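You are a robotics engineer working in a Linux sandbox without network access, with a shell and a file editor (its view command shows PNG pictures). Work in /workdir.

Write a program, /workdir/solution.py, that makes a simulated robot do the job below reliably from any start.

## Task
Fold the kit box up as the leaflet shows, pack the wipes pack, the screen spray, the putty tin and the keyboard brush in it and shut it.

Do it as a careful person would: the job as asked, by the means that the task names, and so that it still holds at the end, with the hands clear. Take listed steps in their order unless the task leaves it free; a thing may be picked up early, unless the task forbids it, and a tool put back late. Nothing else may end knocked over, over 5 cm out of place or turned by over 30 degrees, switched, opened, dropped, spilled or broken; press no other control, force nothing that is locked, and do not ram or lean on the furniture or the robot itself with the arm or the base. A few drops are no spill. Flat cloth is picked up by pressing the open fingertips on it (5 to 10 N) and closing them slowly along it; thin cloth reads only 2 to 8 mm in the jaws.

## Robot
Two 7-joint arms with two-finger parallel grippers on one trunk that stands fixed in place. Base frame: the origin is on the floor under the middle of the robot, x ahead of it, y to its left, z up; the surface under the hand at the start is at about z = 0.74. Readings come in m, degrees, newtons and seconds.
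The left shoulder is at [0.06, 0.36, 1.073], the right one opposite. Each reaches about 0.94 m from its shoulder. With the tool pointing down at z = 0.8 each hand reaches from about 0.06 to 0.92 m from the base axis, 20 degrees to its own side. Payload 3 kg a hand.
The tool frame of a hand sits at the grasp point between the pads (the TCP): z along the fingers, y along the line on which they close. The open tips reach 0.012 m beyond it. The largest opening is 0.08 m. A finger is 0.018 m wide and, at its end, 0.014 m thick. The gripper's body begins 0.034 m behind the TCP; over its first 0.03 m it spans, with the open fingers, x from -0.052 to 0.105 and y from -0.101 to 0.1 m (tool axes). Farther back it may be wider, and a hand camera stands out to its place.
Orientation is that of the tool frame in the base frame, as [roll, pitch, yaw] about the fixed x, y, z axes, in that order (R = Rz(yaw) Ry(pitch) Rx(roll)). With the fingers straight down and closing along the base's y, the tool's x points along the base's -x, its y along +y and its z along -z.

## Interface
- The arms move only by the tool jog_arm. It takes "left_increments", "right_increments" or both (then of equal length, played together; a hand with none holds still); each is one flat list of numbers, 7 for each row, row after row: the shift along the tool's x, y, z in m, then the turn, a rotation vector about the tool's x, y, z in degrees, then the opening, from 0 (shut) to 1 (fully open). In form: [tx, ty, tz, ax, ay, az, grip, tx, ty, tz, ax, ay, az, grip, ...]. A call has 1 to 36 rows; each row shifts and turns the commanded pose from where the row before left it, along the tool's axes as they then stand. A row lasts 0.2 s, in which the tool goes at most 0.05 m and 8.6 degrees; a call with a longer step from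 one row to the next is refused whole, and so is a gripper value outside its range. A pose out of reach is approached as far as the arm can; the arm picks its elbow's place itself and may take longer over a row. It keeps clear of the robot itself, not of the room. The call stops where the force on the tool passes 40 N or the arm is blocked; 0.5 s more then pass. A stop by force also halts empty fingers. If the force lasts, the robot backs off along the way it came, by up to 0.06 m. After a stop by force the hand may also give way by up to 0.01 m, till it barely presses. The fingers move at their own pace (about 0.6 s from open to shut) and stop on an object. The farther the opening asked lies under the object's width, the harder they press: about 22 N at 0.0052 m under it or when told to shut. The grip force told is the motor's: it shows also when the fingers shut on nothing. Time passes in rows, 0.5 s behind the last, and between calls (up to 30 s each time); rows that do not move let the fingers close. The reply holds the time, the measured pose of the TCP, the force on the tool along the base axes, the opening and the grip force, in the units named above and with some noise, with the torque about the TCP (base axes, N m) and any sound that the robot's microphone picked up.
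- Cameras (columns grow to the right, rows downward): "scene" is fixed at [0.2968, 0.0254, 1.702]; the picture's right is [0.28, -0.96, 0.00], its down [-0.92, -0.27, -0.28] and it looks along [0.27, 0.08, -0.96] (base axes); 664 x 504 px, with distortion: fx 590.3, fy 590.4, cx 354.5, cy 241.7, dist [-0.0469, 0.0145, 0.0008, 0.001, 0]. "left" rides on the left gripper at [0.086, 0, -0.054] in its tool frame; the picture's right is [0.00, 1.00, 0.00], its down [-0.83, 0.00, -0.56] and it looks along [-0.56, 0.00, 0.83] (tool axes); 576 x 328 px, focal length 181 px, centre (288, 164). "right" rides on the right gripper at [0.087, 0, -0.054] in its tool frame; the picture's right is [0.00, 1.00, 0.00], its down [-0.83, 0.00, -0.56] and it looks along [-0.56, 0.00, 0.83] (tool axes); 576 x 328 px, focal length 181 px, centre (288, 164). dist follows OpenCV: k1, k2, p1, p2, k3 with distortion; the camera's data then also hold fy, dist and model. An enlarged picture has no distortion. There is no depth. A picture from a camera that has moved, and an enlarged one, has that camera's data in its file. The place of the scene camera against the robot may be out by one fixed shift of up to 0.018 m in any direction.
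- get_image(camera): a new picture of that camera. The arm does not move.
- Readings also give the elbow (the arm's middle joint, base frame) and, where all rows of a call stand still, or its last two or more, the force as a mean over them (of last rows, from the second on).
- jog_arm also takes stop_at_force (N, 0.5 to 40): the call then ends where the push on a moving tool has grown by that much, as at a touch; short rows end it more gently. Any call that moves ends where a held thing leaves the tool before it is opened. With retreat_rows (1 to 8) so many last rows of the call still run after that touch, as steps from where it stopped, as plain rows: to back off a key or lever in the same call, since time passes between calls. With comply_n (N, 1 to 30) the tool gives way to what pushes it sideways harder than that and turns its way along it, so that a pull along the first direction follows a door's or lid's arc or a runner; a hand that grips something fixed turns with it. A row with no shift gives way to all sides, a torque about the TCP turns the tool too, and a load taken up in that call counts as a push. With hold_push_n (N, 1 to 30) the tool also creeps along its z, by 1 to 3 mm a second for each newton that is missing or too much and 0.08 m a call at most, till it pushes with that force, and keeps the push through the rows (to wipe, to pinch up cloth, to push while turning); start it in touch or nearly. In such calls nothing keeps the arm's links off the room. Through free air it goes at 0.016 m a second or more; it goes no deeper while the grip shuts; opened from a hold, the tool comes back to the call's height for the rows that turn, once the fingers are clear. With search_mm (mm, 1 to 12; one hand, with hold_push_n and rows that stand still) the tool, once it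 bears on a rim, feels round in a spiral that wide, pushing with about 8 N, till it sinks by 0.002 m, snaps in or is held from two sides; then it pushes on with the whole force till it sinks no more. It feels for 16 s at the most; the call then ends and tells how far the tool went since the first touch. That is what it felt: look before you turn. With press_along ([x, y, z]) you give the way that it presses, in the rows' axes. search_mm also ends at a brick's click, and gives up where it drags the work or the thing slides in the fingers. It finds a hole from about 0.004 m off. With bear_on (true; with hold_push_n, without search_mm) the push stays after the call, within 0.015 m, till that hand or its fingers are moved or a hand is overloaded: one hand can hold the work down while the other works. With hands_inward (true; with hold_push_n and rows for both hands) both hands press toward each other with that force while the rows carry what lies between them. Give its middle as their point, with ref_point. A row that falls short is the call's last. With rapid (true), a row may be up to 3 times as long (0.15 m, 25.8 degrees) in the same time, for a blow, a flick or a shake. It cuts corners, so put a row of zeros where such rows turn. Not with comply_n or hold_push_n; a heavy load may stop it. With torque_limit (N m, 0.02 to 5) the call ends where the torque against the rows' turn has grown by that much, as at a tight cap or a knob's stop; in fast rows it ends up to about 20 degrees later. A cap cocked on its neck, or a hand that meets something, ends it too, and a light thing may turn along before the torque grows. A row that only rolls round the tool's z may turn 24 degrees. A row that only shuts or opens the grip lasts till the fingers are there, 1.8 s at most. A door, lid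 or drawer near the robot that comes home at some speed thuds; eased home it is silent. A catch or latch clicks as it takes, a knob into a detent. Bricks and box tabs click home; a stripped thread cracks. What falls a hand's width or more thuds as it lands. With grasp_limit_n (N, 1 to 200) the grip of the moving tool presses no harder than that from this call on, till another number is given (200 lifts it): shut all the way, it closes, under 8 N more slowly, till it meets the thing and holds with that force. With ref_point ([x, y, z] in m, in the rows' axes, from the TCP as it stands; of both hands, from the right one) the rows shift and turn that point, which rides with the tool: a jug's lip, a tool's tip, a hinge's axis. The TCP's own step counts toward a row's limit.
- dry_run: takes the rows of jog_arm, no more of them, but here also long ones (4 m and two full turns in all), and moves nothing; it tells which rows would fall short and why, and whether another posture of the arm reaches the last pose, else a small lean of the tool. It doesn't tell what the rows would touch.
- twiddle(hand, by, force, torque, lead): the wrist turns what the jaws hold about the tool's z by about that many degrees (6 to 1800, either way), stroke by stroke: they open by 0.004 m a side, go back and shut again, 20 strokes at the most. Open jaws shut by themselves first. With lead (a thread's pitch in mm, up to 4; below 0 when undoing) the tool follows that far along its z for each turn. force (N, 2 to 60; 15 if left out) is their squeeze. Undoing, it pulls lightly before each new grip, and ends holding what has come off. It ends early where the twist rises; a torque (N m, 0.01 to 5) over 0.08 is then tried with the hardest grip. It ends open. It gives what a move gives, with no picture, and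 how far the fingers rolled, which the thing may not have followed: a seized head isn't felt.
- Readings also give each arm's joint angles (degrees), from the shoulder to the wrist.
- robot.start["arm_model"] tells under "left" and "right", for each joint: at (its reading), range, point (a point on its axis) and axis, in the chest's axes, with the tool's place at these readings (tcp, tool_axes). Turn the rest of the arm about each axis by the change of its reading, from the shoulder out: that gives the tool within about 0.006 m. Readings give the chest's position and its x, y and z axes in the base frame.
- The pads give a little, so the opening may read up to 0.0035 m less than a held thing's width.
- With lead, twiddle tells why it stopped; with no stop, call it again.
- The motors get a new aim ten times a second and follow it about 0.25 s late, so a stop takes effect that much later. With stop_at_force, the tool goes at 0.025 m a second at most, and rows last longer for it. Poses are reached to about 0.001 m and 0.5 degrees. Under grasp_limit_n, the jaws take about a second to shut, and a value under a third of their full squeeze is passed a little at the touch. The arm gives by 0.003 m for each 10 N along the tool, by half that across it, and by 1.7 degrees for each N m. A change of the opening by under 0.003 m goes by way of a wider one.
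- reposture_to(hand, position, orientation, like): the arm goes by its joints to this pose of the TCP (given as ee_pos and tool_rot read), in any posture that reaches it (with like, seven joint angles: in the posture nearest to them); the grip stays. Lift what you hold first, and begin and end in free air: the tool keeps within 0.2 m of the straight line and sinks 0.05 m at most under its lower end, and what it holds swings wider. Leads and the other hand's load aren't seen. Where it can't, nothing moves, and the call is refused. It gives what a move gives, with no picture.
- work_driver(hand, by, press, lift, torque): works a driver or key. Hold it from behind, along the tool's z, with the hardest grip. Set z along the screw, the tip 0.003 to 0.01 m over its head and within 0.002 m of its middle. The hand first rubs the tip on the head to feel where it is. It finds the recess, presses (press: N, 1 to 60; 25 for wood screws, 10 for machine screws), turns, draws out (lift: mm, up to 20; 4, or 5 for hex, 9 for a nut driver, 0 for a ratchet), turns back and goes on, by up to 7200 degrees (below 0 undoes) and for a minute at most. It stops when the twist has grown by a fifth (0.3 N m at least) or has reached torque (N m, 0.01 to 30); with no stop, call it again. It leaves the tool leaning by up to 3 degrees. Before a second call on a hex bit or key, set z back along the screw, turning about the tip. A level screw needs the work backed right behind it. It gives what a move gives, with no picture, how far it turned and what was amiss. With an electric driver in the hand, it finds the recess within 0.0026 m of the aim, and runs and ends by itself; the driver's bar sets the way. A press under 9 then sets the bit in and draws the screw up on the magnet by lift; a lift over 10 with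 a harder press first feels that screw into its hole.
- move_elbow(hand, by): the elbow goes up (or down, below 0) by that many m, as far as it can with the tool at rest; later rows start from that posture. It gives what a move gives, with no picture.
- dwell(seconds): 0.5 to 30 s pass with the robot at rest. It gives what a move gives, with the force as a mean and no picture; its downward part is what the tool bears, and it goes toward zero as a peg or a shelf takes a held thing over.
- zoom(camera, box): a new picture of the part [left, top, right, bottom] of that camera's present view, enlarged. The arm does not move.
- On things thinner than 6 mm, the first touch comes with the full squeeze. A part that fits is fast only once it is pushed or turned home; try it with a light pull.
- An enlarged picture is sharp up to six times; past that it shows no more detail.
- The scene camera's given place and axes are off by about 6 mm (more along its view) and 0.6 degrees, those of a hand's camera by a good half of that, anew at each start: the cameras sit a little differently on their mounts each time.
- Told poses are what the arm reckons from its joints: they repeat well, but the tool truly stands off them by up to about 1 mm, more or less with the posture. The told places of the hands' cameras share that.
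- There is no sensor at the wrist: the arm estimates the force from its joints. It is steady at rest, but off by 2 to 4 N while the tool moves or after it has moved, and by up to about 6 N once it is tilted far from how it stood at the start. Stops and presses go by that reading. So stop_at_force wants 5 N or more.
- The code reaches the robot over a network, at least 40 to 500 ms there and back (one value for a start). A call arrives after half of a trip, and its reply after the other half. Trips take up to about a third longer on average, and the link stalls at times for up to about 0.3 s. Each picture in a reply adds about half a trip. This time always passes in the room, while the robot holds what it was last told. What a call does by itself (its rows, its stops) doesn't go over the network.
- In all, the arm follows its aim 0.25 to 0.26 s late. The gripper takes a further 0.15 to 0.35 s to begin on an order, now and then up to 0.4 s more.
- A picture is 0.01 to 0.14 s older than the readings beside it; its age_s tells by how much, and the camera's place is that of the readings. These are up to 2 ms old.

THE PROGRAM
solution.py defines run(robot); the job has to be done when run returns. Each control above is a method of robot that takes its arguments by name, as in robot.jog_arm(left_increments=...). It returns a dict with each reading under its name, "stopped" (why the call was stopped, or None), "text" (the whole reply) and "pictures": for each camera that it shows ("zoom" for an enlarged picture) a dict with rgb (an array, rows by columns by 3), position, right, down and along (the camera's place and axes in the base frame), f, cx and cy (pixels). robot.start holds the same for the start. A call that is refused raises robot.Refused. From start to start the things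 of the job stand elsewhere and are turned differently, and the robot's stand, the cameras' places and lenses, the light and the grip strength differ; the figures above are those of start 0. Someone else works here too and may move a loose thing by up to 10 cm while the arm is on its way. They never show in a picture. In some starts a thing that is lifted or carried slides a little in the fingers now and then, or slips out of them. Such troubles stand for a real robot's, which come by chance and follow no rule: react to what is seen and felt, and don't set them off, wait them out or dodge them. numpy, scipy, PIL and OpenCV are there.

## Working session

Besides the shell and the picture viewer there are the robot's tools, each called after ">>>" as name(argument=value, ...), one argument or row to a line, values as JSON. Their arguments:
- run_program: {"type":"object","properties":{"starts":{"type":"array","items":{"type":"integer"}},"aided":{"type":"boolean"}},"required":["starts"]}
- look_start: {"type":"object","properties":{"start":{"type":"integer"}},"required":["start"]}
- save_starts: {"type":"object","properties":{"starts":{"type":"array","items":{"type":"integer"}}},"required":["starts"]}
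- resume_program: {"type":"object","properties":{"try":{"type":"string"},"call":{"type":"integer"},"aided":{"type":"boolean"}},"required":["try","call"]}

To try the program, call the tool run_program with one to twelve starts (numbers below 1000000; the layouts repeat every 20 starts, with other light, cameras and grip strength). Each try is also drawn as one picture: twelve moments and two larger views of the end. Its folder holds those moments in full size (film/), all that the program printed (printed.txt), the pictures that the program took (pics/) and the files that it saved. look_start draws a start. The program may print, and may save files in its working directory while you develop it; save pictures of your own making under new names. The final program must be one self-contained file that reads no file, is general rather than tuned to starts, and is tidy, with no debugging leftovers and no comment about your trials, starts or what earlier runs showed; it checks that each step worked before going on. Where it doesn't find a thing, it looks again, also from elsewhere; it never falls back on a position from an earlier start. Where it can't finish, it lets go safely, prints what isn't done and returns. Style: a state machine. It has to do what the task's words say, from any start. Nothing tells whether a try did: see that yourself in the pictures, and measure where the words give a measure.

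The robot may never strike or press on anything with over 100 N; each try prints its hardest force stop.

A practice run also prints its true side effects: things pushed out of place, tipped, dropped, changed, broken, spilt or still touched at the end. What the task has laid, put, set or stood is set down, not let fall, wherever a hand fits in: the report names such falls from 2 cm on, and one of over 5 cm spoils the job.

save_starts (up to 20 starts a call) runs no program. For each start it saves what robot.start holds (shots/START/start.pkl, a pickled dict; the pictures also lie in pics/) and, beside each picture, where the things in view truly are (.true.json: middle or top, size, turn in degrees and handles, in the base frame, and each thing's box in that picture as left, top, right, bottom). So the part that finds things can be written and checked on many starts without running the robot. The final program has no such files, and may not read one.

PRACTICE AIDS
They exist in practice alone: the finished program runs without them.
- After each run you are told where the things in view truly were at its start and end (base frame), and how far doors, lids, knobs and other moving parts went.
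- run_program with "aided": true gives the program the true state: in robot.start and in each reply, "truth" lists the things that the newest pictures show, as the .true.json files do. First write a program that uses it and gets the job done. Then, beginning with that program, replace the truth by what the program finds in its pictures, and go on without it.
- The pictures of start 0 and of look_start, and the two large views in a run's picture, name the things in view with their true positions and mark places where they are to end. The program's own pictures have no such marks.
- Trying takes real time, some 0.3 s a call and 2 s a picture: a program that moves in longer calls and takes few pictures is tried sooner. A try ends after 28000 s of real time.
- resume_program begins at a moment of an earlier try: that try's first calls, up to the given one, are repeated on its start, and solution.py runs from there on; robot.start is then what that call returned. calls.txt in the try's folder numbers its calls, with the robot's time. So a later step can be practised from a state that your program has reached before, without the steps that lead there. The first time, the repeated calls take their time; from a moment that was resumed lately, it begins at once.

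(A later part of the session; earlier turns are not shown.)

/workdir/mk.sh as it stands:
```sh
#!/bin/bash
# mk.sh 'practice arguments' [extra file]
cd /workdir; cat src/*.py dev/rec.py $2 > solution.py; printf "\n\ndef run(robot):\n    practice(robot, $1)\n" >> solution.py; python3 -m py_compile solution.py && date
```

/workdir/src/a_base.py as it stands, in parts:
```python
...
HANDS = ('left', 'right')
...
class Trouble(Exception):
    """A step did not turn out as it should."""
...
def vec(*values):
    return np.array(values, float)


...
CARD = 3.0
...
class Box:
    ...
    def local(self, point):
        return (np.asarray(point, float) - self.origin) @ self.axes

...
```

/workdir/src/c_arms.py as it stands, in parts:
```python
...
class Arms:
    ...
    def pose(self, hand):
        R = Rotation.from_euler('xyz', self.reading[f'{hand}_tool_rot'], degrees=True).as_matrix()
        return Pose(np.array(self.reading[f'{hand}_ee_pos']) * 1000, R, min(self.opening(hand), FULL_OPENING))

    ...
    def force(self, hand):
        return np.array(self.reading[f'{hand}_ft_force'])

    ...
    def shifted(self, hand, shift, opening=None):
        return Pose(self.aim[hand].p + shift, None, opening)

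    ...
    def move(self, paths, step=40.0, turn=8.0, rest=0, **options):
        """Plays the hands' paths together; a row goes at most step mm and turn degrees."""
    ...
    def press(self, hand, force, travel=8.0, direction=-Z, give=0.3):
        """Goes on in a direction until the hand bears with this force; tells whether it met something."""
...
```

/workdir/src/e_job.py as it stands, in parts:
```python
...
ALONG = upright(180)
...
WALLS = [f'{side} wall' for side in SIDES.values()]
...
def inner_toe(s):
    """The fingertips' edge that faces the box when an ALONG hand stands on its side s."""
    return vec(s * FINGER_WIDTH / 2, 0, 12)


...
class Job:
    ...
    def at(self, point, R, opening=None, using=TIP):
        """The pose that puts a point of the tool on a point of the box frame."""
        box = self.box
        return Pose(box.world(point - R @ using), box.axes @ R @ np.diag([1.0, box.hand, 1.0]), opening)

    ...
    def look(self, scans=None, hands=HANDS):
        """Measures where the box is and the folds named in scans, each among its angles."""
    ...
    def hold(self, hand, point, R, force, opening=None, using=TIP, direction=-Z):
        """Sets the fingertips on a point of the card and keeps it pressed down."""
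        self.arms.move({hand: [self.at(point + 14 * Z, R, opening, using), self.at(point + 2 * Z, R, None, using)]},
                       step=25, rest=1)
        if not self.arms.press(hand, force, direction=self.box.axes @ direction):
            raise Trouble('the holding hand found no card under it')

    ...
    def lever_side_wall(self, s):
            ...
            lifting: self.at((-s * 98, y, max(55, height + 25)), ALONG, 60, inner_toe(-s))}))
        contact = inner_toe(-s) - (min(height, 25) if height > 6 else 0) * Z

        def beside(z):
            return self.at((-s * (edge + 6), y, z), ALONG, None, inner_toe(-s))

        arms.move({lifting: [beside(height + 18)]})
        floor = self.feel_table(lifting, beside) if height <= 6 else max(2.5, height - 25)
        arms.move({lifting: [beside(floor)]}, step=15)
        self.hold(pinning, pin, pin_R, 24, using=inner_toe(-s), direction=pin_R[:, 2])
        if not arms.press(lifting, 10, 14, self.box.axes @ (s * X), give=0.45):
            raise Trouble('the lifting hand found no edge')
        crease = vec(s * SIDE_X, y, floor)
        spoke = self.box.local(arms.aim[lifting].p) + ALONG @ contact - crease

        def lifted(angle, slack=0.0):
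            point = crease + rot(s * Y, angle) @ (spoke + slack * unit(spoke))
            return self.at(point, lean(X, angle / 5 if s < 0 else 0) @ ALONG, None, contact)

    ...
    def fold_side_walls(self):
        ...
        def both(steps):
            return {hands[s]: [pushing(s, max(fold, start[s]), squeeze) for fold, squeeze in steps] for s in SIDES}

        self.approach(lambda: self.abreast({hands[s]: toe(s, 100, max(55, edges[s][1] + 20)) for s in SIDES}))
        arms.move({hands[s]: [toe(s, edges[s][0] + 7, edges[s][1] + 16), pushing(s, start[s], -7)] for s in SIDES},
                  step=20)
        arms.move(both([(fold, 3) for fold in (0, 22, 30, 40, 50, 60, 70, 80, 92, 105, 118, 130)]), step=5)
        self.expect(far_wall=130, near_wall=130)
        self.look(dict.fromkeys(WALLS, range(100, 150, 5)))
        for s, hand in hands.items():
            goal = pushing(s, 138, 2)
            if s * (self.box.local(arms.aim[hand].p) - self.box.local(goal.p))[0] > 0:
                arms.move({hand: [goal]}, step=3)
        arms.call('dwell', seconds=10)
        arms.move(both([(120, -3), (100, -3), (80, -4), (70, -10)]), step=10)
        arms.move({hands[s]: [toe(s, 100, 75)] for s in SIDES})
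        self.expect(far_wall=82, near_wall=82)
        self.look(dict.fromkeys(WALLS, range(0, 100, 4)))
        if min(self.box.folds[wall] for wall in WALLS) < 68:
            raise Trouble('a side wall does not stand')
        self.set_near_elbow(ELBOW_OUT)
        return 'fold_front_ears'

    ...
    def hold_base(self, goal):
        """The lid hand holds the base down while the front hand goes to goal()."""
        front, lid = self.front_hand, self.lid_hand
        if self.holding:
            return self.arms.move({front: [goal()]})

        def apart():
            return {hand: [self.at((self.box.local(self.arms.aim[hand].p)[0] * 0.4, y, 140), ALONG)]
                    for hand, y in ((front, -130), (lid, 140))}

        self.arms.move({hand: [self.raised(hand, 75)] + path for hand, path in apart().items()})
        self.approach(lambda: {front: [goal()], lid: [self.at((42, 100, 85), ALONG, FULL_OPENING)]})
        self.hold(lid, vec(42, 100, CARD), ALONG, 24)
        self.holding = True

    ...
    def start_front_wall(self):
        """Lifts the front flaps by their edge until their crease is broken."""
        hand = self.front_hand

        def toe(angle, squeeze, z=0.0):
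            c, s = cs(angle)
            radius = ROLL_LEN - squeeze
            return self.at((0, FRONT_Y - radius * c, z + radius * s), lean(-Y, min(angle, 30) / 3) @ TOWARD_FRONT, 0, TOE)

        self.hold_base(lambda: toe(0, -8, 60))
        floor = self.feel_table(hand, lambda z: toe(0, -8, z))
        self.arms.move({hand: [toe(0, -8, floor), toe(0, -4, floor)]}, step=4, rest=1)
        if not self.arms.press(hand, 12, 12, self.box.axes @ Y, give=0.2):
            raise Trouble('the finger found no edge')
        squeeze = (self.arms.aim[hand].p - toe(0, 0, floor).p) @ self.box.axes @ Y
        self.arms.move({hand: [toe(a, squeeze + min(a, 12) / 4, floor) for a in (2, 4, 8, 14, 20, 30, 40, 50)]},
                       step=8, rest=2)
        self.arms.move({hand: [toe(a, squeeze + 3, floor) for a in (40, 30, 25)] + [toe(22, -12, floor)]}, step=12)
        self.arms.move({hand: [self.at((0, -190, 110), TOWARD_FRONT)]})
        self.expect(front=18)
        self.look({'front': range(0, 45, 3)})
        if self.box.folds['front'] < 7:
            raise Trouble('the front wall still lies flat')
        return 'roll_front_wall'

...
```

View /workdir/tmp/a.png

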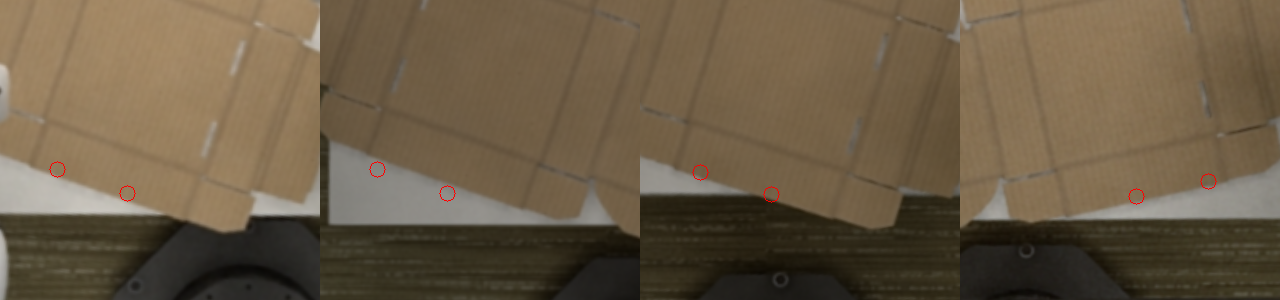

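```bash
cd /workdir && cat > dev/x2.py <<'E'

class X2(DevJob):
    def start_side_walls(s):
        arms = s.arms; h = 'left'
        for k in HANDS: arms.aim[k] = arms.pose(k)
        d = s.box.axes @ X
        def go(dx, step):
            try: arms.move({h: [arms.shifted(h, dx * d)]}, step=step, rest=1)
            except Trouble as t: print('STOP', str(t)[:90])
            return f"{s.box.local(arms.aim[h].p)[0]:.1f}/{s.box.local(arms.pose(h).p)[0]:.1f}:{(arms.force(h) @ s.box.axes).round()}"
        print([go(0.7, 1) for i in range(13)])
        print([go(-8, 2), go(7.5, 0.5), go(-7.5, 2), go(7.5, 1), go(-7.5, 2), go(7.5, 1.9)])
        return 'done'
E
./mk.sh "resume='063_start12', state='start_side_walls', cls=X2" dev/x2.py; grep -n "" runs/063_start12/calls.txt | sed -n 24,28p | cut -c1-150
```

```text
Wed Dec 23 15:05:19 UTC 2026
24:24 35.7 s jog_arm
25:25 37.0 s jog_arm
26:26 38.7 s jog_arm
```

>>> resume_program(
  try="063_start12",
  call=25,
)

```text
start 12: the program ran to its end; ended at 67 s after 19 calls; force stops 1, the hardest at 40 N; side effects: kit box left side is still touched; picture: runs/064_start12/film.png
truly, at the start (base frame, m): kit box middle [0.458, 0.203, 0.741], turned 161.0 degrees; wipes pack middle [0.649, 0.096, 0.75], turned -141.0 degrees; kit box inside top [0.457, 0.202, 0.743], turned 161.0 degrees; screen spray middle [0.734, 0.301, 0.75], turned -113.0 degrees; putty tin middle [0.682, -0.079, 0.75], turned -61.0 degrees; keyboard brush middle [0.639, -0.175, 0.749], turned 162.0 degrees; kit box left lid wing middle [0.475, -0.031, 0.741], turned to 0.0 degrees (shut 90.0, open 0.0); kit box inner wall middle [0.512, 0.358, 0.741], turned to -0.0 degrees (shut 90.0, open 0.0); kit box wall top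 middle [0.503, 0.332, 0.741], turned to -0.0 degrees (shut 90.0, open 0.0); kit box lid flap middle [0.355, -0.09, 0.741], turned to 0.0 degrees (shut 90.0, open 0.0); kit box left back ear middle [0.52, 0.067, 0.741], turned to 0.0 degrees (shut 90.0, open 0.0); kit box lid middle [0.388, 0.003, 0.741], turned to 0.0 degrees (shut 90.0, open 0.0); kit box front wall middle [0.494, 0.306, 0.741], turned to -0.0 degrees (shut 90.0, open 0.0); kit box left front ear middle [0.592, 0.273, 0.741], turned to -0.0 degrees (shut 90.0, open 0.0); kit box right front ear middle [0.396, 0.341, 0.741], turned to -0.0 degrees (shut 90.0, open 0.0); kit box back wall middle [0.422, 0.101, 0.741], turned to -0.0 degrees (shut 90.0, open 0.0)
truly, at the end (base frame, m): kit box middle [0.461, 0.202, 0.741], turned 161.0 degrees; wipes pack middle [0.649, 0.096, 0.75], turned -141.0 degrees; kit box inside top [0.46, 0.2, 0.743], turned 161.0 degrees; screen spray middle [0.734, 0.301, 0.75], turned -113.0 degrees; putty tin middle [0.682, -0.079, 0.75], turned -61.0 degrees; keyboard brush middle [0.639, -0.175, 0.749], turned 162.0 degrees; kit box left side middle [0.559, 0.168, 0.741], turned to -0.0 degrees (shut 90.0, open 0.0); kit box right side middle [0.363, 0.237, 0.742], turned to -0.0 degrees (shut 90.0, open 0.0); kit box left back ear middle [0.523, 0.066, 0.742], turned to 0.4 degrees (shut 90.0, open 0.0); kit box right front ear middle [0.4, 0.34, 0.742], turned to 0.0 degrees (shut 90.0, open 0.0); kit box back wall middle [0.425, 0.099, 0.741], turned to 0.0 degrees (shut 90.0, open 0.0); kit box left front ear middle [0.595, 0.271, 0.742], turned to 0.0 degrees (shut 90.0, open 0.0); kit box front wall middle [0.497, 0.305, 0.742], turned to 0.0 degrees (shut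 90.0, open 0.0); kit box wall top middle [0.507, 0.331, 0.742], turned to -0.0 degrees (shut 90.0, open 0.0); kit box left lid wing middle [0.477, -0.032, 0.742], turned to 0.0 degrees (shut 90.0, open 0.0); kit box inner wall middle [0.516, 0.357, 0.742], turned to -0.0 degrees (shut 90.0, open 0.0)
truly, parts that move: kit box left lid wing turns from 90 (shut) to 0 (open) degrees: 0 at the start, 0 to 0 on the way, 0 at the end; kit box inner wall turns from 90 (shut) to 0 (open) degrees: -0 at the start, -0 to -0 on the way, -0 at the end; kit box wall top turns from 90 (shut) to 0 (open) degrees: -0 at the start, -0 to -0 on the way, -0 at the end; kit box lid flap turns from 90 (shut) to 0 (open) degrees: 0 at the start, 0 to 0 on the way, 0 at the end; kit box left back ear turns from 90 (shut) to 0 (open) degrees: 0 at the start, 0 to 0.4 on the way, 0.4 at the end; kit box lid turns from 90 (shut) to 0 (open) degrees: 0 at the start, 0 to 0 on the way, 0 at the end; kit box front wall turns from 90 (shut) to 0 (open) degrees: -0 at the start, -0 to -0 on the way, 0 at the end; kit box left front ear turns from 90 (shut) to 0 (open) degrees: -0 at the start, -0 to -0 on the way, 0 at the end
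   ! 13 ['stopped in row 2 (left hand): the force on the tool passed its limit at 40 N (the readings are from after the stop); the commanded pose is now the measured one']
STOP a move ended early: stopped in row 2 (left hand): the force on the tool passed its limit a
['-140.2/-140.5:[-1.  1.  3.]', '-139.5/-140.4:[-2.  1.  4.]', '-138.8/-138.8:[-1.  1.  4.]', '-138.1/-138.2:[-0.  1.  2.]', '-137.8/-137.8:[1. 0. 1.]', '-137.1/-136.7:[-0.  0.  0.]', '-136.4/-136.8:[-0.  0.  0.]', '-135.7/-136.1:[-0.  1.  0.]', '-135.0/-135.1:[-1.  1.  0.]', '-134.3/-134.2:[-1.  1.  0.]', '-133.6/-134.2:[-1.  1.  0.]', '-132.9/-133.3:[-1.  0.  1.]', '-132.2/-132.1:[-1.  1.  0.]']
['-140.2/-140.4:[-0.  1. -0.]', '-132.7/-132.6:[-0. -1.  1.]', '-140.2/-140.7:[-0.  0.  1.]', '-132.7/-133.0:[-1.  0.  1.]', '-140.2/-140.5:[-0. -0.  0.]', '-132.7/-132.8:[1. 1. 0.]']
== start_side_walls #27 t=66 gap 96('block', 'cam') fmax 22 sw[-42, 58]
```

```bash
cd /workdir && python3 - <<'E'
p='src/e_job.py'; s=open(p).read()
s=s.replace('''        def beside(z):
            return self.at((-s * (edge + 6), y, z), ALONG, None, inner_toe(-s))
''','''        def beside(z, gap=6.0):
            return self.at((-s * (edge + gap), y, z), ALONG, None, inner_toe(-s))
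''')
s=s.replace('''        arms.move({lifting: [beside(floor)]}, step=15)
''','''        arms.move({lifting: [beside(floor)]}, step=15)
        arms.move({lifting: [beside(floor, -3)]}, step=3)
''')
s=s.replace('''        self.look(dict.fromkeys(WALLS, range(100, 150, 5)))
''','''        self.look(dict.fromkeys(WALLS, range(100, 150, 5)))
        stood = min(self.box.folds[wall] for wall in WALLS) > 100
''')
s=s.replace('''        self.look(dict.fromkeys(WALLS, range(0, 100, 4)))
        if min(self.box.folds[wall] for wall in WALLS) < 68:
            raise Trouble('a side wall does not stand')
''','''        if not stood:
            self.look(dict.fromkeys(WALLS, range(0, 100, 4)))
            raise Trouble('a side wall did not come up')
''')
s=s.replace("self.look(dict.fromkeys(WALLS, range(100, 150, 5)))","self.look(dict.fromkeys(WALLS, range(0, 150, 5)))")
s=s.replace("self.hold(lid, vec(42, 100, CARD), ALONG, 24)","self.hold(lid, vec(42, 100, CARD), ALONG, 17)")
s=s.replace("self.arms.press(hand, 12, 12, self.box.axes @ Y, give=0.2)","self.arms.press(hand, 10, 12, self.box.axes @ Y, give=0.25)")
open(p,'w').write(s)
E
./mk.sh "stop='roll_front_wall'"
```

```text
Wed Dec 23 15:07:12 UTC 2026
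```

>>> run_program(
  starts=[12,6,5],
  aided=true,
)

```text
start 12: the program ran to its end; ended at 30 s after 19 calls; force stops 1, the hardest at 40 N; side effects: none; picture: runs/065_start12/film.png
truly, at the start (base frame, m): kit box middle [0.458, 0.203, 0.741], turned 161.0 degrees; wipes pack middle [0.649, 0.096, 0.75], turned -141.0 degrees; kit box inside top [0.457, 0.202, 0.743], turned 161.0 degrees; screen spray middle [0.734, 0.301, 0.75], turned -113.0 degrees; putty tin middle [0.682, -0.079, 0.75], turned -61.0 degrees; keyboard brush middle [0.639, -0.175, 0.749], turned 162.0 degrees; kit box left lid wing middle [0.475, -0.031, 0.741], turned to 0.0 degrees (shut 90.0, open 0.0); kit box inner wall middle [0.512, 0.358, 0.741], turned to -0.0 degrees (shut 90.0, open 0.0); kit box wall top middle [0.503, 0.332, 0.741], turned to -0.0 degrees (shut 90.0, open 0.0); kit box lid flap middle [0.355, -0.09, 0.741], turned to 0.0 degrees (shut 90.0, open 0.0); kit box left back ear middle [0.52, 0.067, 0.741], turned to 0.0 degrees (shut 90.0, open 0.0); kit box lid middle [0.388, 0.003, 0.741], turned to 0.0 degrees (shut 90.0, open 0.0); kit box front wall middle [0.494, 0.306, 0.741], turned to -0.0 degrees (shut 90.0, open 0.0); kit box left front ear middle [0.592, 0.273, 0.741], turned to -0.0 degrees (shut 90.0, open 0.0); kit box right front ear middle [0.396, 0.341, 0.741], turned to -0.0 degrees (shut 90.0, open 0.0); kit box back wall middle [0.422, 0.101, 0.741], turned to -0.0 degrees (shut 90.0, open 0.0)
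truly, at the end (base frame, m): kit box middle [0.458, 0.203, 0.741], turned 161.0 degrees; wipes pack middle [0.649, 0.096, 0.75], turned -141.0 degrees; kit box inside top [0.457, 0.202, 0.743], turned 161.0 degrees; screen spray middle [0.734, 0.301, 0.75], turned -113.0 degrees; putty tin middle [0.682, -0.079, 0.75], turned -61.0 degrees; keyboard brush middle [0.639, -0.175, 0.749], turned 162.0 degrees; kit box right side middle [0.36, 0.238, 0.741], turned to 0.0 degrees (shut 90.0, open 0.0); kit box left side middle [0.556, 0.169, 0.741], turned to -0.0 degrees (shut 90.0, open 0.0); kit box right front ear middle [0.396, 0.341, 0.741], turned to -0.0 degrees (shut 90.0, open 0.0); kit box left back ear middle [0.52, 0.067, 0.741], turned to 0.0 degrees (shut 90.0, open 0.0); kit box right back ear middle [0.325, 0.135, 0.741], turned to 0.0 degrees (shut 90.0, open 0.0); kit box back wall middle [0.422, 0.101, 0.741], turned to -0.0 degrees (shut 90.0, open 0.0); kit box left front ear middle [0.592, 0.273, 0.741], turned to -0.0 degrees (shut 90.0, open 0.0); kit box front wall middle [0.494, 0.306, 0.741], turned to -0.0 degrees (shut 90.0, open 0.0); kit box wall top middle [0.503, 0.332, 0.741], turned to -0.0 degrees (shut 90.0, open 0.0); kit box left lid wing middle [0.475, -0.031, 0.741], turned to 0.0 degrees (shut 90.0, open 0.0)
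truly, parts that move: kit box left lid wing turns from 90 (shut) to 0 (open) degrees: 0 at the start, 0 to 0 on the way, 0 at the end; kit box inner wall turns from 90 (shut) to 0 (open) degrees: -0 at the start, -0 to -0 on the way, -0 at the end; kit box wall top turns from 90 (shut) to 0 (open) degrees: -0 at the start, -0 to -0 on the way, -0 at the end; kit box lid flap turns from 90 (shut) to 0 (open) degrees: 0 at the start, 0 to 0 on the way, 0 at the end; kit box left back ear turns from 90 (shut) to 0 (open) degrees: 0 at the start, 0 to 0 on the way, 0 at the end; kit box lid turns from 90 (shut) to 0 (open) degrees: 0 at the start, 0 to 0 on the way, 0 at the end; kit box front wall turns from 90 (shut) to 0 (open) degrees: -0 at the start, -0 to -0 on the way, -0 at the end; kit box left front ear turns from 90 (shut) to 0 (open) degrees: -0 at the start, -0 to -0 on the way, -0 at the end
== survey #8 t=13 gap 69('bar', 'bar') fmax 2 sw[30, 28]
  look #15 sh0.85/226 err[-0.2  1.1] 0.4 
   ! 19 ['stopped in row 3 (left hand): the force on the tool passed its limit at 40 N (the readings are from after the stop); the commanded pose is now the measured one']
TROUBLE start_side_walls a move ended early: stopped in row 3 (left hand): the force on the tool passed its limit at 40 N (the readings are from after the stop); the commanded pose is now the measured one
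 at #19 t=30 F[-142 -24 12][-0 2 4]w60 D[93 25 72][2 1 0]w80  box[ 0.2 -1.1  1. ] tilt0
== start_side_walls #19 t=30 gap 48('bar', 'cam') fmax 5 sw[-41, 59]

start 6: the program ran to its end; ended at 25 s after 19 calls; force stops 1, the hardest at 40 N; side effects: none; picture: runs/065_start6/film.png
truly, at the start (base frame, m): kit box middle [0.437, 0.152, 0.741], turned -19.0 degrees; wipes pack middle [0.673, 0.162, 0.75], turned -25.0 degrees; kit box inside top [0.437, 0.153, 0.743], turned -19.0 degrees; screen spray middle [0.684, 0.266, 0.75], turned -118.0 degrees; putty tin middle [0.668, -0.069, 0.75], turned -42.0 degrees; keyboard brush middle [0.586, 0.046, 0.749], turned 2.0 degrees; kit box right front ear middle [0.499, 0.014, 0.741], turned to -0.0 degrees (shut 90.0, open 0.0); kit box inner wall middle [0.383, -0.004, 0.741], turned to -0.0 degrees (shut 90.0, open 0.0); kit box wall top middle [0.392, 0.022, 0.741], turned to -0.0 degrees (shut 90.0, open 0.0); kit box left lid wing middle [0.418, 0.386, 0.741], turned to 0.0 degrees (shut 90.0, open 0.0); kit box left back ear middle [0.374, 0.288, 0.741], turned to 0.0 degrees (shut 90.0, open 0.0); kit box front wall middle [0.401, 0.049, 0.741], turned to -0.0 degrees (shut 90.0, open 0.0); kit box lid middle [0.506, 0.352, 0.741], turned to -0.0 degrees (shut 90.0, open 0.0); kit box back wall middle [0.472, 0.255, 0.741], turned to -0.0 degrees (shut 90.0, open 0.0); kit box right side middle [0.535, 0.118, 0.741], turned to -0.0 degrees (shut 90.0, open 0.0); kit box left side middle [0.339, 0.185, 0.741], turned to -0.0 degrees (shut 90.0, open 0.0)
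truly, at the end (base frame, m): kit box middle [0.437, 0.152, 0.741], turned -19.0 degrees; wipes pack middle [0.673, 0.162, 0.75], turned -25.0 degrees; kit box inside top [0.437, 0.153, 0.743], turned -19.0 degrees; screen spray middle [0.684, 0.266, 0.75], turned -118.0 degrees; keyboard brush middle [0.586, 0.046, 0.749], turned 2.0 degrees; kit box left side middle [0.339, 0.185, 0.741], turned to -0.0 degrees (shut 90.0, open 0.0); kit box right side middle [0.535, 0.118, 0.741], turned to -0.0 degrees (shut 90.0, open 0.0); kit box left back ear middle [0.374, 0.288, 0.741], turned to 0.0 degrees (shut 90.0, open 0.0); kit box right front ear middle [0.499, 0.014, 0.741], turned to -0.0 degrees (shut 90.0, open 0.0); kit box left front ear middle [0.303, 0.081, 0.741], turned to -0.0 degrees (shut 90.0, open 0.0); kit box front wall middle [0.401, 0.049, 0.741], turned to -0.0 degrees (shut 90.0, open 0.0); kit box right back ear middle [0.57, 0.22, 0.741], turned to 0.0 degrees (shut 90.0, open 0.0); kit box wall top middle [0.392, 0.022, 0.741], turned to -0.0 degrees (shut 90.0, open 0.0); kit box back wall middle [0.472, 0.255, 0.741], turned to -0.0 degrees (shut 90.0, open 0.0); kit box inner wall middle [0.383, -0.004, 0.741], turned to -0.0 degrees (shut 90.0, open 0.0); kit box left lid wing middle [0.418, 0.386, 0.741], turned to 0.0 degrees (shut 90.0, open 0.0)
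truly, parts that move: kit box right front ear turns from 90 (shut) to 0 (open) degrees: -0 at the start, -0 to -0 on the way, -0 at the end; kit box inner wall turns from 90 (shut) to 0 (open) degrees: -0 at the start, -0 to -0 on the way, -0 at the end; kit box wall top turns from 90 (shut) to 0 (open) degrees: -0 at the start, -0 to -0 on the way, -0 at the end; kit box left lid wing turns from 90 (shut) to 0 (open) degrees: 0 at the start, 0 to 0 on the way, 0 at the end; kit box left back ear turns from 90 (shut) to 0 (open) degrees: 0 at the start, 0 to 0 on the way, 0 at the end; kit box front wall turns from 90 (shut) to 0 (open) degrees: -0 at the start, -0 to -0 on the way, -0 at the end; kit box lid turns from 90 (shut) to 0 (open) degrees: -0 at the start, -0 to -0 on the way, -0 at the end; kit box back wall turns from 90 (shut) to 0 (open) degrees: -0 at the start, -0 to -0 on the way, -0 at the end
== survey #8 t=11 gap 68('bar', 'bar') fmax 2 sw[30, 31]
  look #14 sh0.86/258 err[-0.3 -0.2] -0.1 
   ! 19 ['stopped in row 2 (left hand): the force on the tool passed its limit at 40 N (the readings are from after the stop); the commanded pose is now the measured one']
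TROUBLE start_side_walls a move ended early: stopped in row 2 (left hand): the force on the tool passed its limit at 40 N (the readings are from after the stop); the commanded pose is now the measured one
 at #19 t=25 F[92 -24 72][-1 0 0]w80 D[-142 24 12][1 0 -2]w60  box[0.3 0.2 1. ] tilt0
== start_side_walls #19 t=25 gap 72('block', 'cam') fmax 3 sw[-40, 61]

start 5: the program ran to its end; ended at 178 s after 103 calls; force stops 1, the hardest at 40 N; side effects: kit box is still touched; kit box lid is still touched; picture: runs/065_start5/film.png
truly, at the start (base frame, m): kit box middle [0.416, -0.025, 0.741], turned -18.0 degrees; wipes pack middle [0.655, 0.117, 0.75], turned 100.0 degrees; kit box inside top [0.417, -0.023, 0.743], turned -18.0 degrees; screen spray middle [0.666, 0.242, 0.75], turned -11.0 degrees; putty tin middle [0.603, -0.117, 0.75], turned -88.0 degrees; keyboard brush middle [0.681, -0.043, 0.749], turned 9.0 degrees; kit box lid flap middle [0.51, 0.272, 0.741], turned to 0.0 degrees (shut 90.0, open 0.0); kit box lid middle [0.48, 0.177, 0.741], turned to 0.0 degrees (shut 90.0, open 0.0); kit box right lid wing middle [0.57, 0.152, 0.741], turned to 0.0 degrees (shut 90.0, open 0.0); kit box left lid wing middle [0.392, 0.209, 0.741], turned to 0.0 degrees (shut 90.0, open 0.0); kit box right front ear middle [0.482, -0.161, 0.741], turned to -0.0 degrees (shut 90.0, open 0.0); kit box back wall middle [0.449, 0.079, 0.741], turned to -0.0 degrees (shut 90.0, open 0.0); kit box right back ear middle [0.548, 0.047, 0.741], turned to 0.0 degrees (shut 90.0, open 0.0); kit box wall top middle [0.375, -0.155, 0.741], turned to -0.0 degrees (shut 90.0, open 0.0); kit box front wall middle [0.384, -0.129, 0.741], turned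 to -0.0 degrees (shut 90.0, open 0.0); kit box inner wall middle [0.367, -0.182, 0.741], turned to 0.0 degrees (shut 90.0, open 0.0)
truly, at the end (base frame, m): kit box middle [0.423, -0.025, 0.741], turned -20.0 degrees; wipes pack middle [0.655, 0.117, 0.75], turned 100.0 degrees; kit box inside top [0.423, -0.023, 0.743], turned -20.0 degrees; screen spray middle [0.666, 0.242, 0.75], turned -11.0 degrees; putty tin middle [0.603, -0.117, 0.75], turned -88.0 degrees; keyboard brush middle [0.681, -0.043, 0.749], turned 9.0 degrees; kit box inner wall middle [0.366, -0.179, 0.742], turned to -0.0 degrees (shut 90.0, open 0.0); kit box right back ear middle [0.539, 0.048, 0.766], turned to -0.9 degrees (shut 90.0, open 0.0); kit box back wall middle [0.46, 0.077, 0.741], turned to 0.0 degrees (shut 90.0, open 0.0); kit box wall top middle [0.375, -0.153, 0.742], turned to -0.0 degrees (shut 90.0, open 0.0); kit box front wall middle [0.385, -0.127, 0.742], turned to 0.0 degrees (shut 90.0, open 0.0); kit box right side middle [0.501, -0.054, 0.766], turned to 80.0 degrees (shut 90.0, open 0.0); kit box lid middle [0.496, 0.174, 0.741], turned to -0.0 degrees (shut 90.0, open 0.0); kit box left front ear middle [0.334, -0.094, 0.771], turned to 59.1 degrees (shut 90.0, open 0.0); kit box right front ear middle [0.445, -0.136, 0.77], turned to 57.2 degrees (shut 90.0, open 0.0); kit box left back ear middle [0.381, 0.106, 0.765], turned to -1.2 degrees (shut 90.0, open 0.0)
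truly, parts that move: kit box lid flap turns from 90 (shut) to 0 (open) degrees: 0 at the start, 0 to 0 on the way, 0 at the end; kit box lid turns from 90 (shut) to 0 (open) degrees: 0 at the start, -0.7 to 0 on the way, -0 at the end; kit box right lid wing turns from 90 (shut) to 0 (open) degrees: 0 at the start, 0 to 1.3 on the way, 1.3 at the end; kit box left lid wing turns from 90 (shut) to 0 (open) degrees: 0 at the start, 0 to 1.4 on the way, 1.4 at the end; kit box right front ear turns from 90 (shut) to 0 (open) degrees: -0 at the start, -9.6 to 110.9 on the way, 57.2 at the end; kit box back wall turns from 90 (shut) to 0 (open) degrees: -0 at the start, -0 to 15.5 on the way, 0 at the end; kit box right back ear turns from 90 (shut) to 0 (open) degrees: 0 at the start, -9.9 to 0.2 on the way, -0.9 at the end; kit box wall top turns from 90 (shut) to 0 (open) degrees: -0 at the start, -0 to -0 on the way, -0 at the end
== survey #8 t=13 gap 67('bar', 'bar') fmax 3 sw[29, 28]
  look #13 sh0.97/290 err[-0.5 -0.2] 0.3 
  look #30 sh0.84/195 err[-0.2 -2. ] 0.5 fw=10/12 nw=11/11
  look #33 sh0.89/269 err[-0.6 -1.7] 0.4 fw=12/12 nw=12/11
  look #48 sh0.82/209 err[-0.3 -2.5] 0.2 fw=13/15 nw=11/11
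  look #51 sh0.87/264 err[-0.4 -2. ] 0.2 fw=14/15 nw=12/11
  look #69 sh0.87/245 err[-0.7 -1. ] 0.0 fw=19/21 nw=14/14
== start_side_walls #69 t=110 gap 40('wrist', 'cam') fmax 27 sw[43, 52]
  look #72 sh0.87/259 err[-1.1 -1.5] 0.0 fw=20/21 nw=14/14
  look #76 sh0.85/247 err[-1.5 -0.2] 0.2 fw=142/140 ffe=0/-8 fbe=0/-8 nw=117/115
== fold_side_walls #80 t=139 gap 36('block', 'cam') fmax 7 sw[44, 50]
  look #84 sh0.84/220 err[-0.6  0.2] -0.5 fw=87/84 nw=82
  look #98 sh0.96/120 err[-1.7  0.6] -0.4 fw=81/80 ffe=60/57 nw=79 nfe=65/59
== fold_front_ears #98 t=169 gap 37('bar', 'block') fmax 19 sw[48, 31]
   ! 103 ['stopped in row 3 (right hand): the force on the tool passed its limit at 40 N (the readings are from after the stop); the commanded pose is now the measured one']
TROUBLE start_front_wall a move ended early: stopped in row 3 (right hand): the force on the tool passed its limit at 40 N (the readings are from after the stop); the commanded pose is now the measured one
 at #103 t=178 F[-1 -202 12][-1 1 -0]w10 D[42 100 15][-1 1 -0]w80 fbe=-1 ffe=57 fw=80 nbe=-1 nfe=59 box[ 1.7 -0.6  1. ] tilt0
== start_front_wall #103 t=178 gap 144('bar', 'block') fmax 17 sw[48, 36]
```

```bash
cd /workdir && ls && wc -l src/*.py && cat mk.sh && cat src/a_base.py
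```

```text
__pycache__
dev
mk.sh
pics
runs
shots
solution.py
src
start0
tmp
  166 src/a_base.py
  220 src/b_vision.py
  188 src/c_arms.py
  389 src/e_job.py
  963 total
#!/bin/bash
# mk.sh 'practice arguments' [extra file]
cd /workdir; cat src/*.py dev/rec.py $2 > solution.py; printf "\n\ndef run(robot):\n    practice(robot, $1)\n" >> solution.py; python3 -m py_compile solution.py && date
"""Folds the kit box, packs the wipes, spray, putty and brush into it and shuts it.

Lengths are in mm and angles in degrees. In the box frame the origin lies on the table under the
middle of the base, y runs toward the lid, x away from the robot and z up.
"""
import math
from collections import namedtuple

import cv2
import numpy as np
from scipy.optimize import least_squares
from scipy.spatial.transform import Rotation

HANDS = ('left', 'right')
TABLE = 740.0
X, Y, Z = np.eye(3)


class Trouble(Exception):
    """A step did not turn out as it should."""


# ---------------------------------------------------------------------------------- geometry

def vec(*values):
    return np.array(values, float)


def unit(v):
    return np.asarray(v, float) / np.linalg.norm(v)


def cs(angle):
    return math.cos(math.radians(angle)), math.sin(math.radians(angle))


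def wrap(angle, period=360.0):
    return (angle + period / 2) % period - period / 2


def rot(axis, angle):
    x, y, z = unit(axis)
    c, s = cs(angle)
    cross = np.array([[0, -z, y], [z, 0, -x], [-y, x, 0]])
    return np.eye(3) + s * cross + (1 - c) * cross @ cross


def from_rotvec(v):
    return Rotation.from_rotvec(v, degrees=True).as_matrix()


def to_rotvec(R):
    return Rotation.from_matrix(R).as_rotvec(degrees=True)


def upright(heading):
    """Tool axes with the fingers straight down and the camera toward the heading."""
    return rot(Z, heading) @ np.diag([1.0, -1.0, -1.0])


# ------------------------------------------------------------------------------- the blank

CARD = 3.0
SIDE_X, SIDE_LEN, EAR_Y = 78.8, 49.5, 80.7
FRONT_Y, FRONT_LEN, ROLL_LEN = -84.0, 49.2, 102.0
BACK_Y, BACK_LEN, LID_LEN = 84.0, 49.0, 158.0
WING_X, WING_LEN = 74.5, 40.0
FLAP_Y, FLAP_LEN = 291.0, 40.0
SIDES = {1: 'far', -1: 'near'}

Panel = namedtuple('Panel', 'parent crease outward outline')


def blank_panels():
    """The panels of the flat blank, parents first."""
    def panel(parent, crease, outward, outline):
        return Panel(parent, vec(*crease, CARD / 2), vec(*outward, 0), np.array(outline, float))

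    def both_halves(half):
        return half + [(-x, y) for x, y in reversed(half)]

    panels = {
        'base': panel(None, (0, 0), (0, 1), both_halves([(SIDE_X, FRONT_Y), (SIDE_X, BACK_Y)])),
        'front': panel('base', (0, FRONT_Y), (0, -1), both_halves([(80, FRONT_Y), (80, -133.2)])),
        'rim': panel('front', (0, -133.2), (0, -1), both_halves([(77, -133.2), (77, -139.9)])),
        'inner': panel('rim', (0, -139.9), (0, -1), both_halves([(76.5, -139.9), (73, -187)])),
        'back': panel('base', (0, BACK_Y), (0, 1), both_halves([(78, BACK_Y), (78, 133)])),
        'lid': panel('back', (0, 133), (0, 1), both_halves([(WING_X, 133), (WING_X, FLAP_Y)])),
        'flap': panel('lid', (0, FLAP_Y), (0, 1), both_halves([(69.5, FLAP_Y), (58, 331)])),
    }
    for s, side in SIDES.items():
        def half(points):
            return [(s * x, y) for x, y in points]

        wall = f'{side} wall'
        panels[wall] = panel('base', (s * SIDE_X, 0), (s, 0), half(
            [(SIDE_X, -EAR_Y), (128.3, -EAR_Y), (128.3, EAR_Y), (SIDE_X, EAR_Y)]))
        panels[f'{side} front ear'] = panel(wall, (0, -EAR_Y), (0, -1), half(
            [(81.5, -EAR_Y), (126.4, -EAR_Y), (126.4, -120), (116.5, -140), (81.5, -140)]))
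        panels[f'{side} back ear'] = panel(wall, (0, EAR_Y), (0, 1), half(
            [(81.5, EAR_Y), (126.2, EAR_Y), (126.2, 116.5), (116, 136.5), (81.5, 136.5)]))
        panels[f'{side} wing'] = panel('lid', (s * WING_X, 0), (s, 0), half(
            [(WING_X, 139.3), (90.5, 147.5), (100, 158), (108, 171), (114.7, 186), (114.7, 269.5), (WING_X, 284.5)]))
        panels[f'{side} tab'] = panel('inner', (0, -187), (0, -1), half(
            [(26, -187), (60, -187), (58, -190), (28, -190)]))
    return panels


PANELS = blank_panels()


class Box:
    """Where the box is believed to be and how far each crease is folded."""

    def __init__(self, x, y, yaw, hand=1, folds=None):
        self.x, self.y, self.yaw, self.hand = x, y, yaw, hand
        self.folds = dict(folds or dict.fromkeys(PANELS, 0.0))
        self.origin = vec(x, y, TABLE)
        self.axes = rot(Z, yaw) @ np.diag([1.0, hand, 1.0])

    def value(self, name):
        return self.folds[name] if name in PANELS else getattr(self, name)

    def changed(self, values):
        place = [values.get(name, getattr(self, name)) for name in ('x', 'y', 'yaw')]
        return Box(*place, self.hand, {name: values.get(name, a) for name, a in self.folds.items()})

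    def world(self, point):
        return self.origin + np.asarray(point, float) @ self.axes.T

    def local(self, point):
        return (np.asarray(point, float) - self.origin) @ self.axes

    def placements(self):
        """For each panel the turn and shift that take it from the flat blank into the room."""
        placed = {'base': (self.axes, self.origin)}
        for name, panel in PANELS.items():
            if panel.parent:
                R, p = placed[panel.parent]
                fold = rot((panel.outward[1], -panel.outward[0], 0), self.folds[name])
                placed[name] = (R @ fold, p + R @ (panel.crease - fold @ panel.crease))
        return placed

    def solids(self, names=PANELS):
        """The corners of each panel in the room."""
        placed = self.placements()
        return [SLABS[name] @ placed[name][0].T + placed[name][1] for name in names]


def prism(outline, height):
    return np.array([(x, y, z) for z in (0, height) for x, y in outline], float)


def rim_samples(outline, spacing=5.0):
    """Points along an outline, each with the direction of its edge."""
    points, directions = [], []
    for a, b in zip(outline, np.roll(outline, -1, axis=0)):
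        count = int(np.linalg.norm(b - a) / spacing)
        for i in range(count):
            points.append(vec(*(a + (b - a) * (i + 0.5) / count), 0))
            directions.append(vec(*unit(b - a), 0))
    return np.array(points), np.array(directions)


SLABS = {name: prism(panel.outline, CARD) for name, panel in PANELS.items()}
RIMS = {name: rim_samples(panel.outline) for name, panel in PANELS.items()}
```

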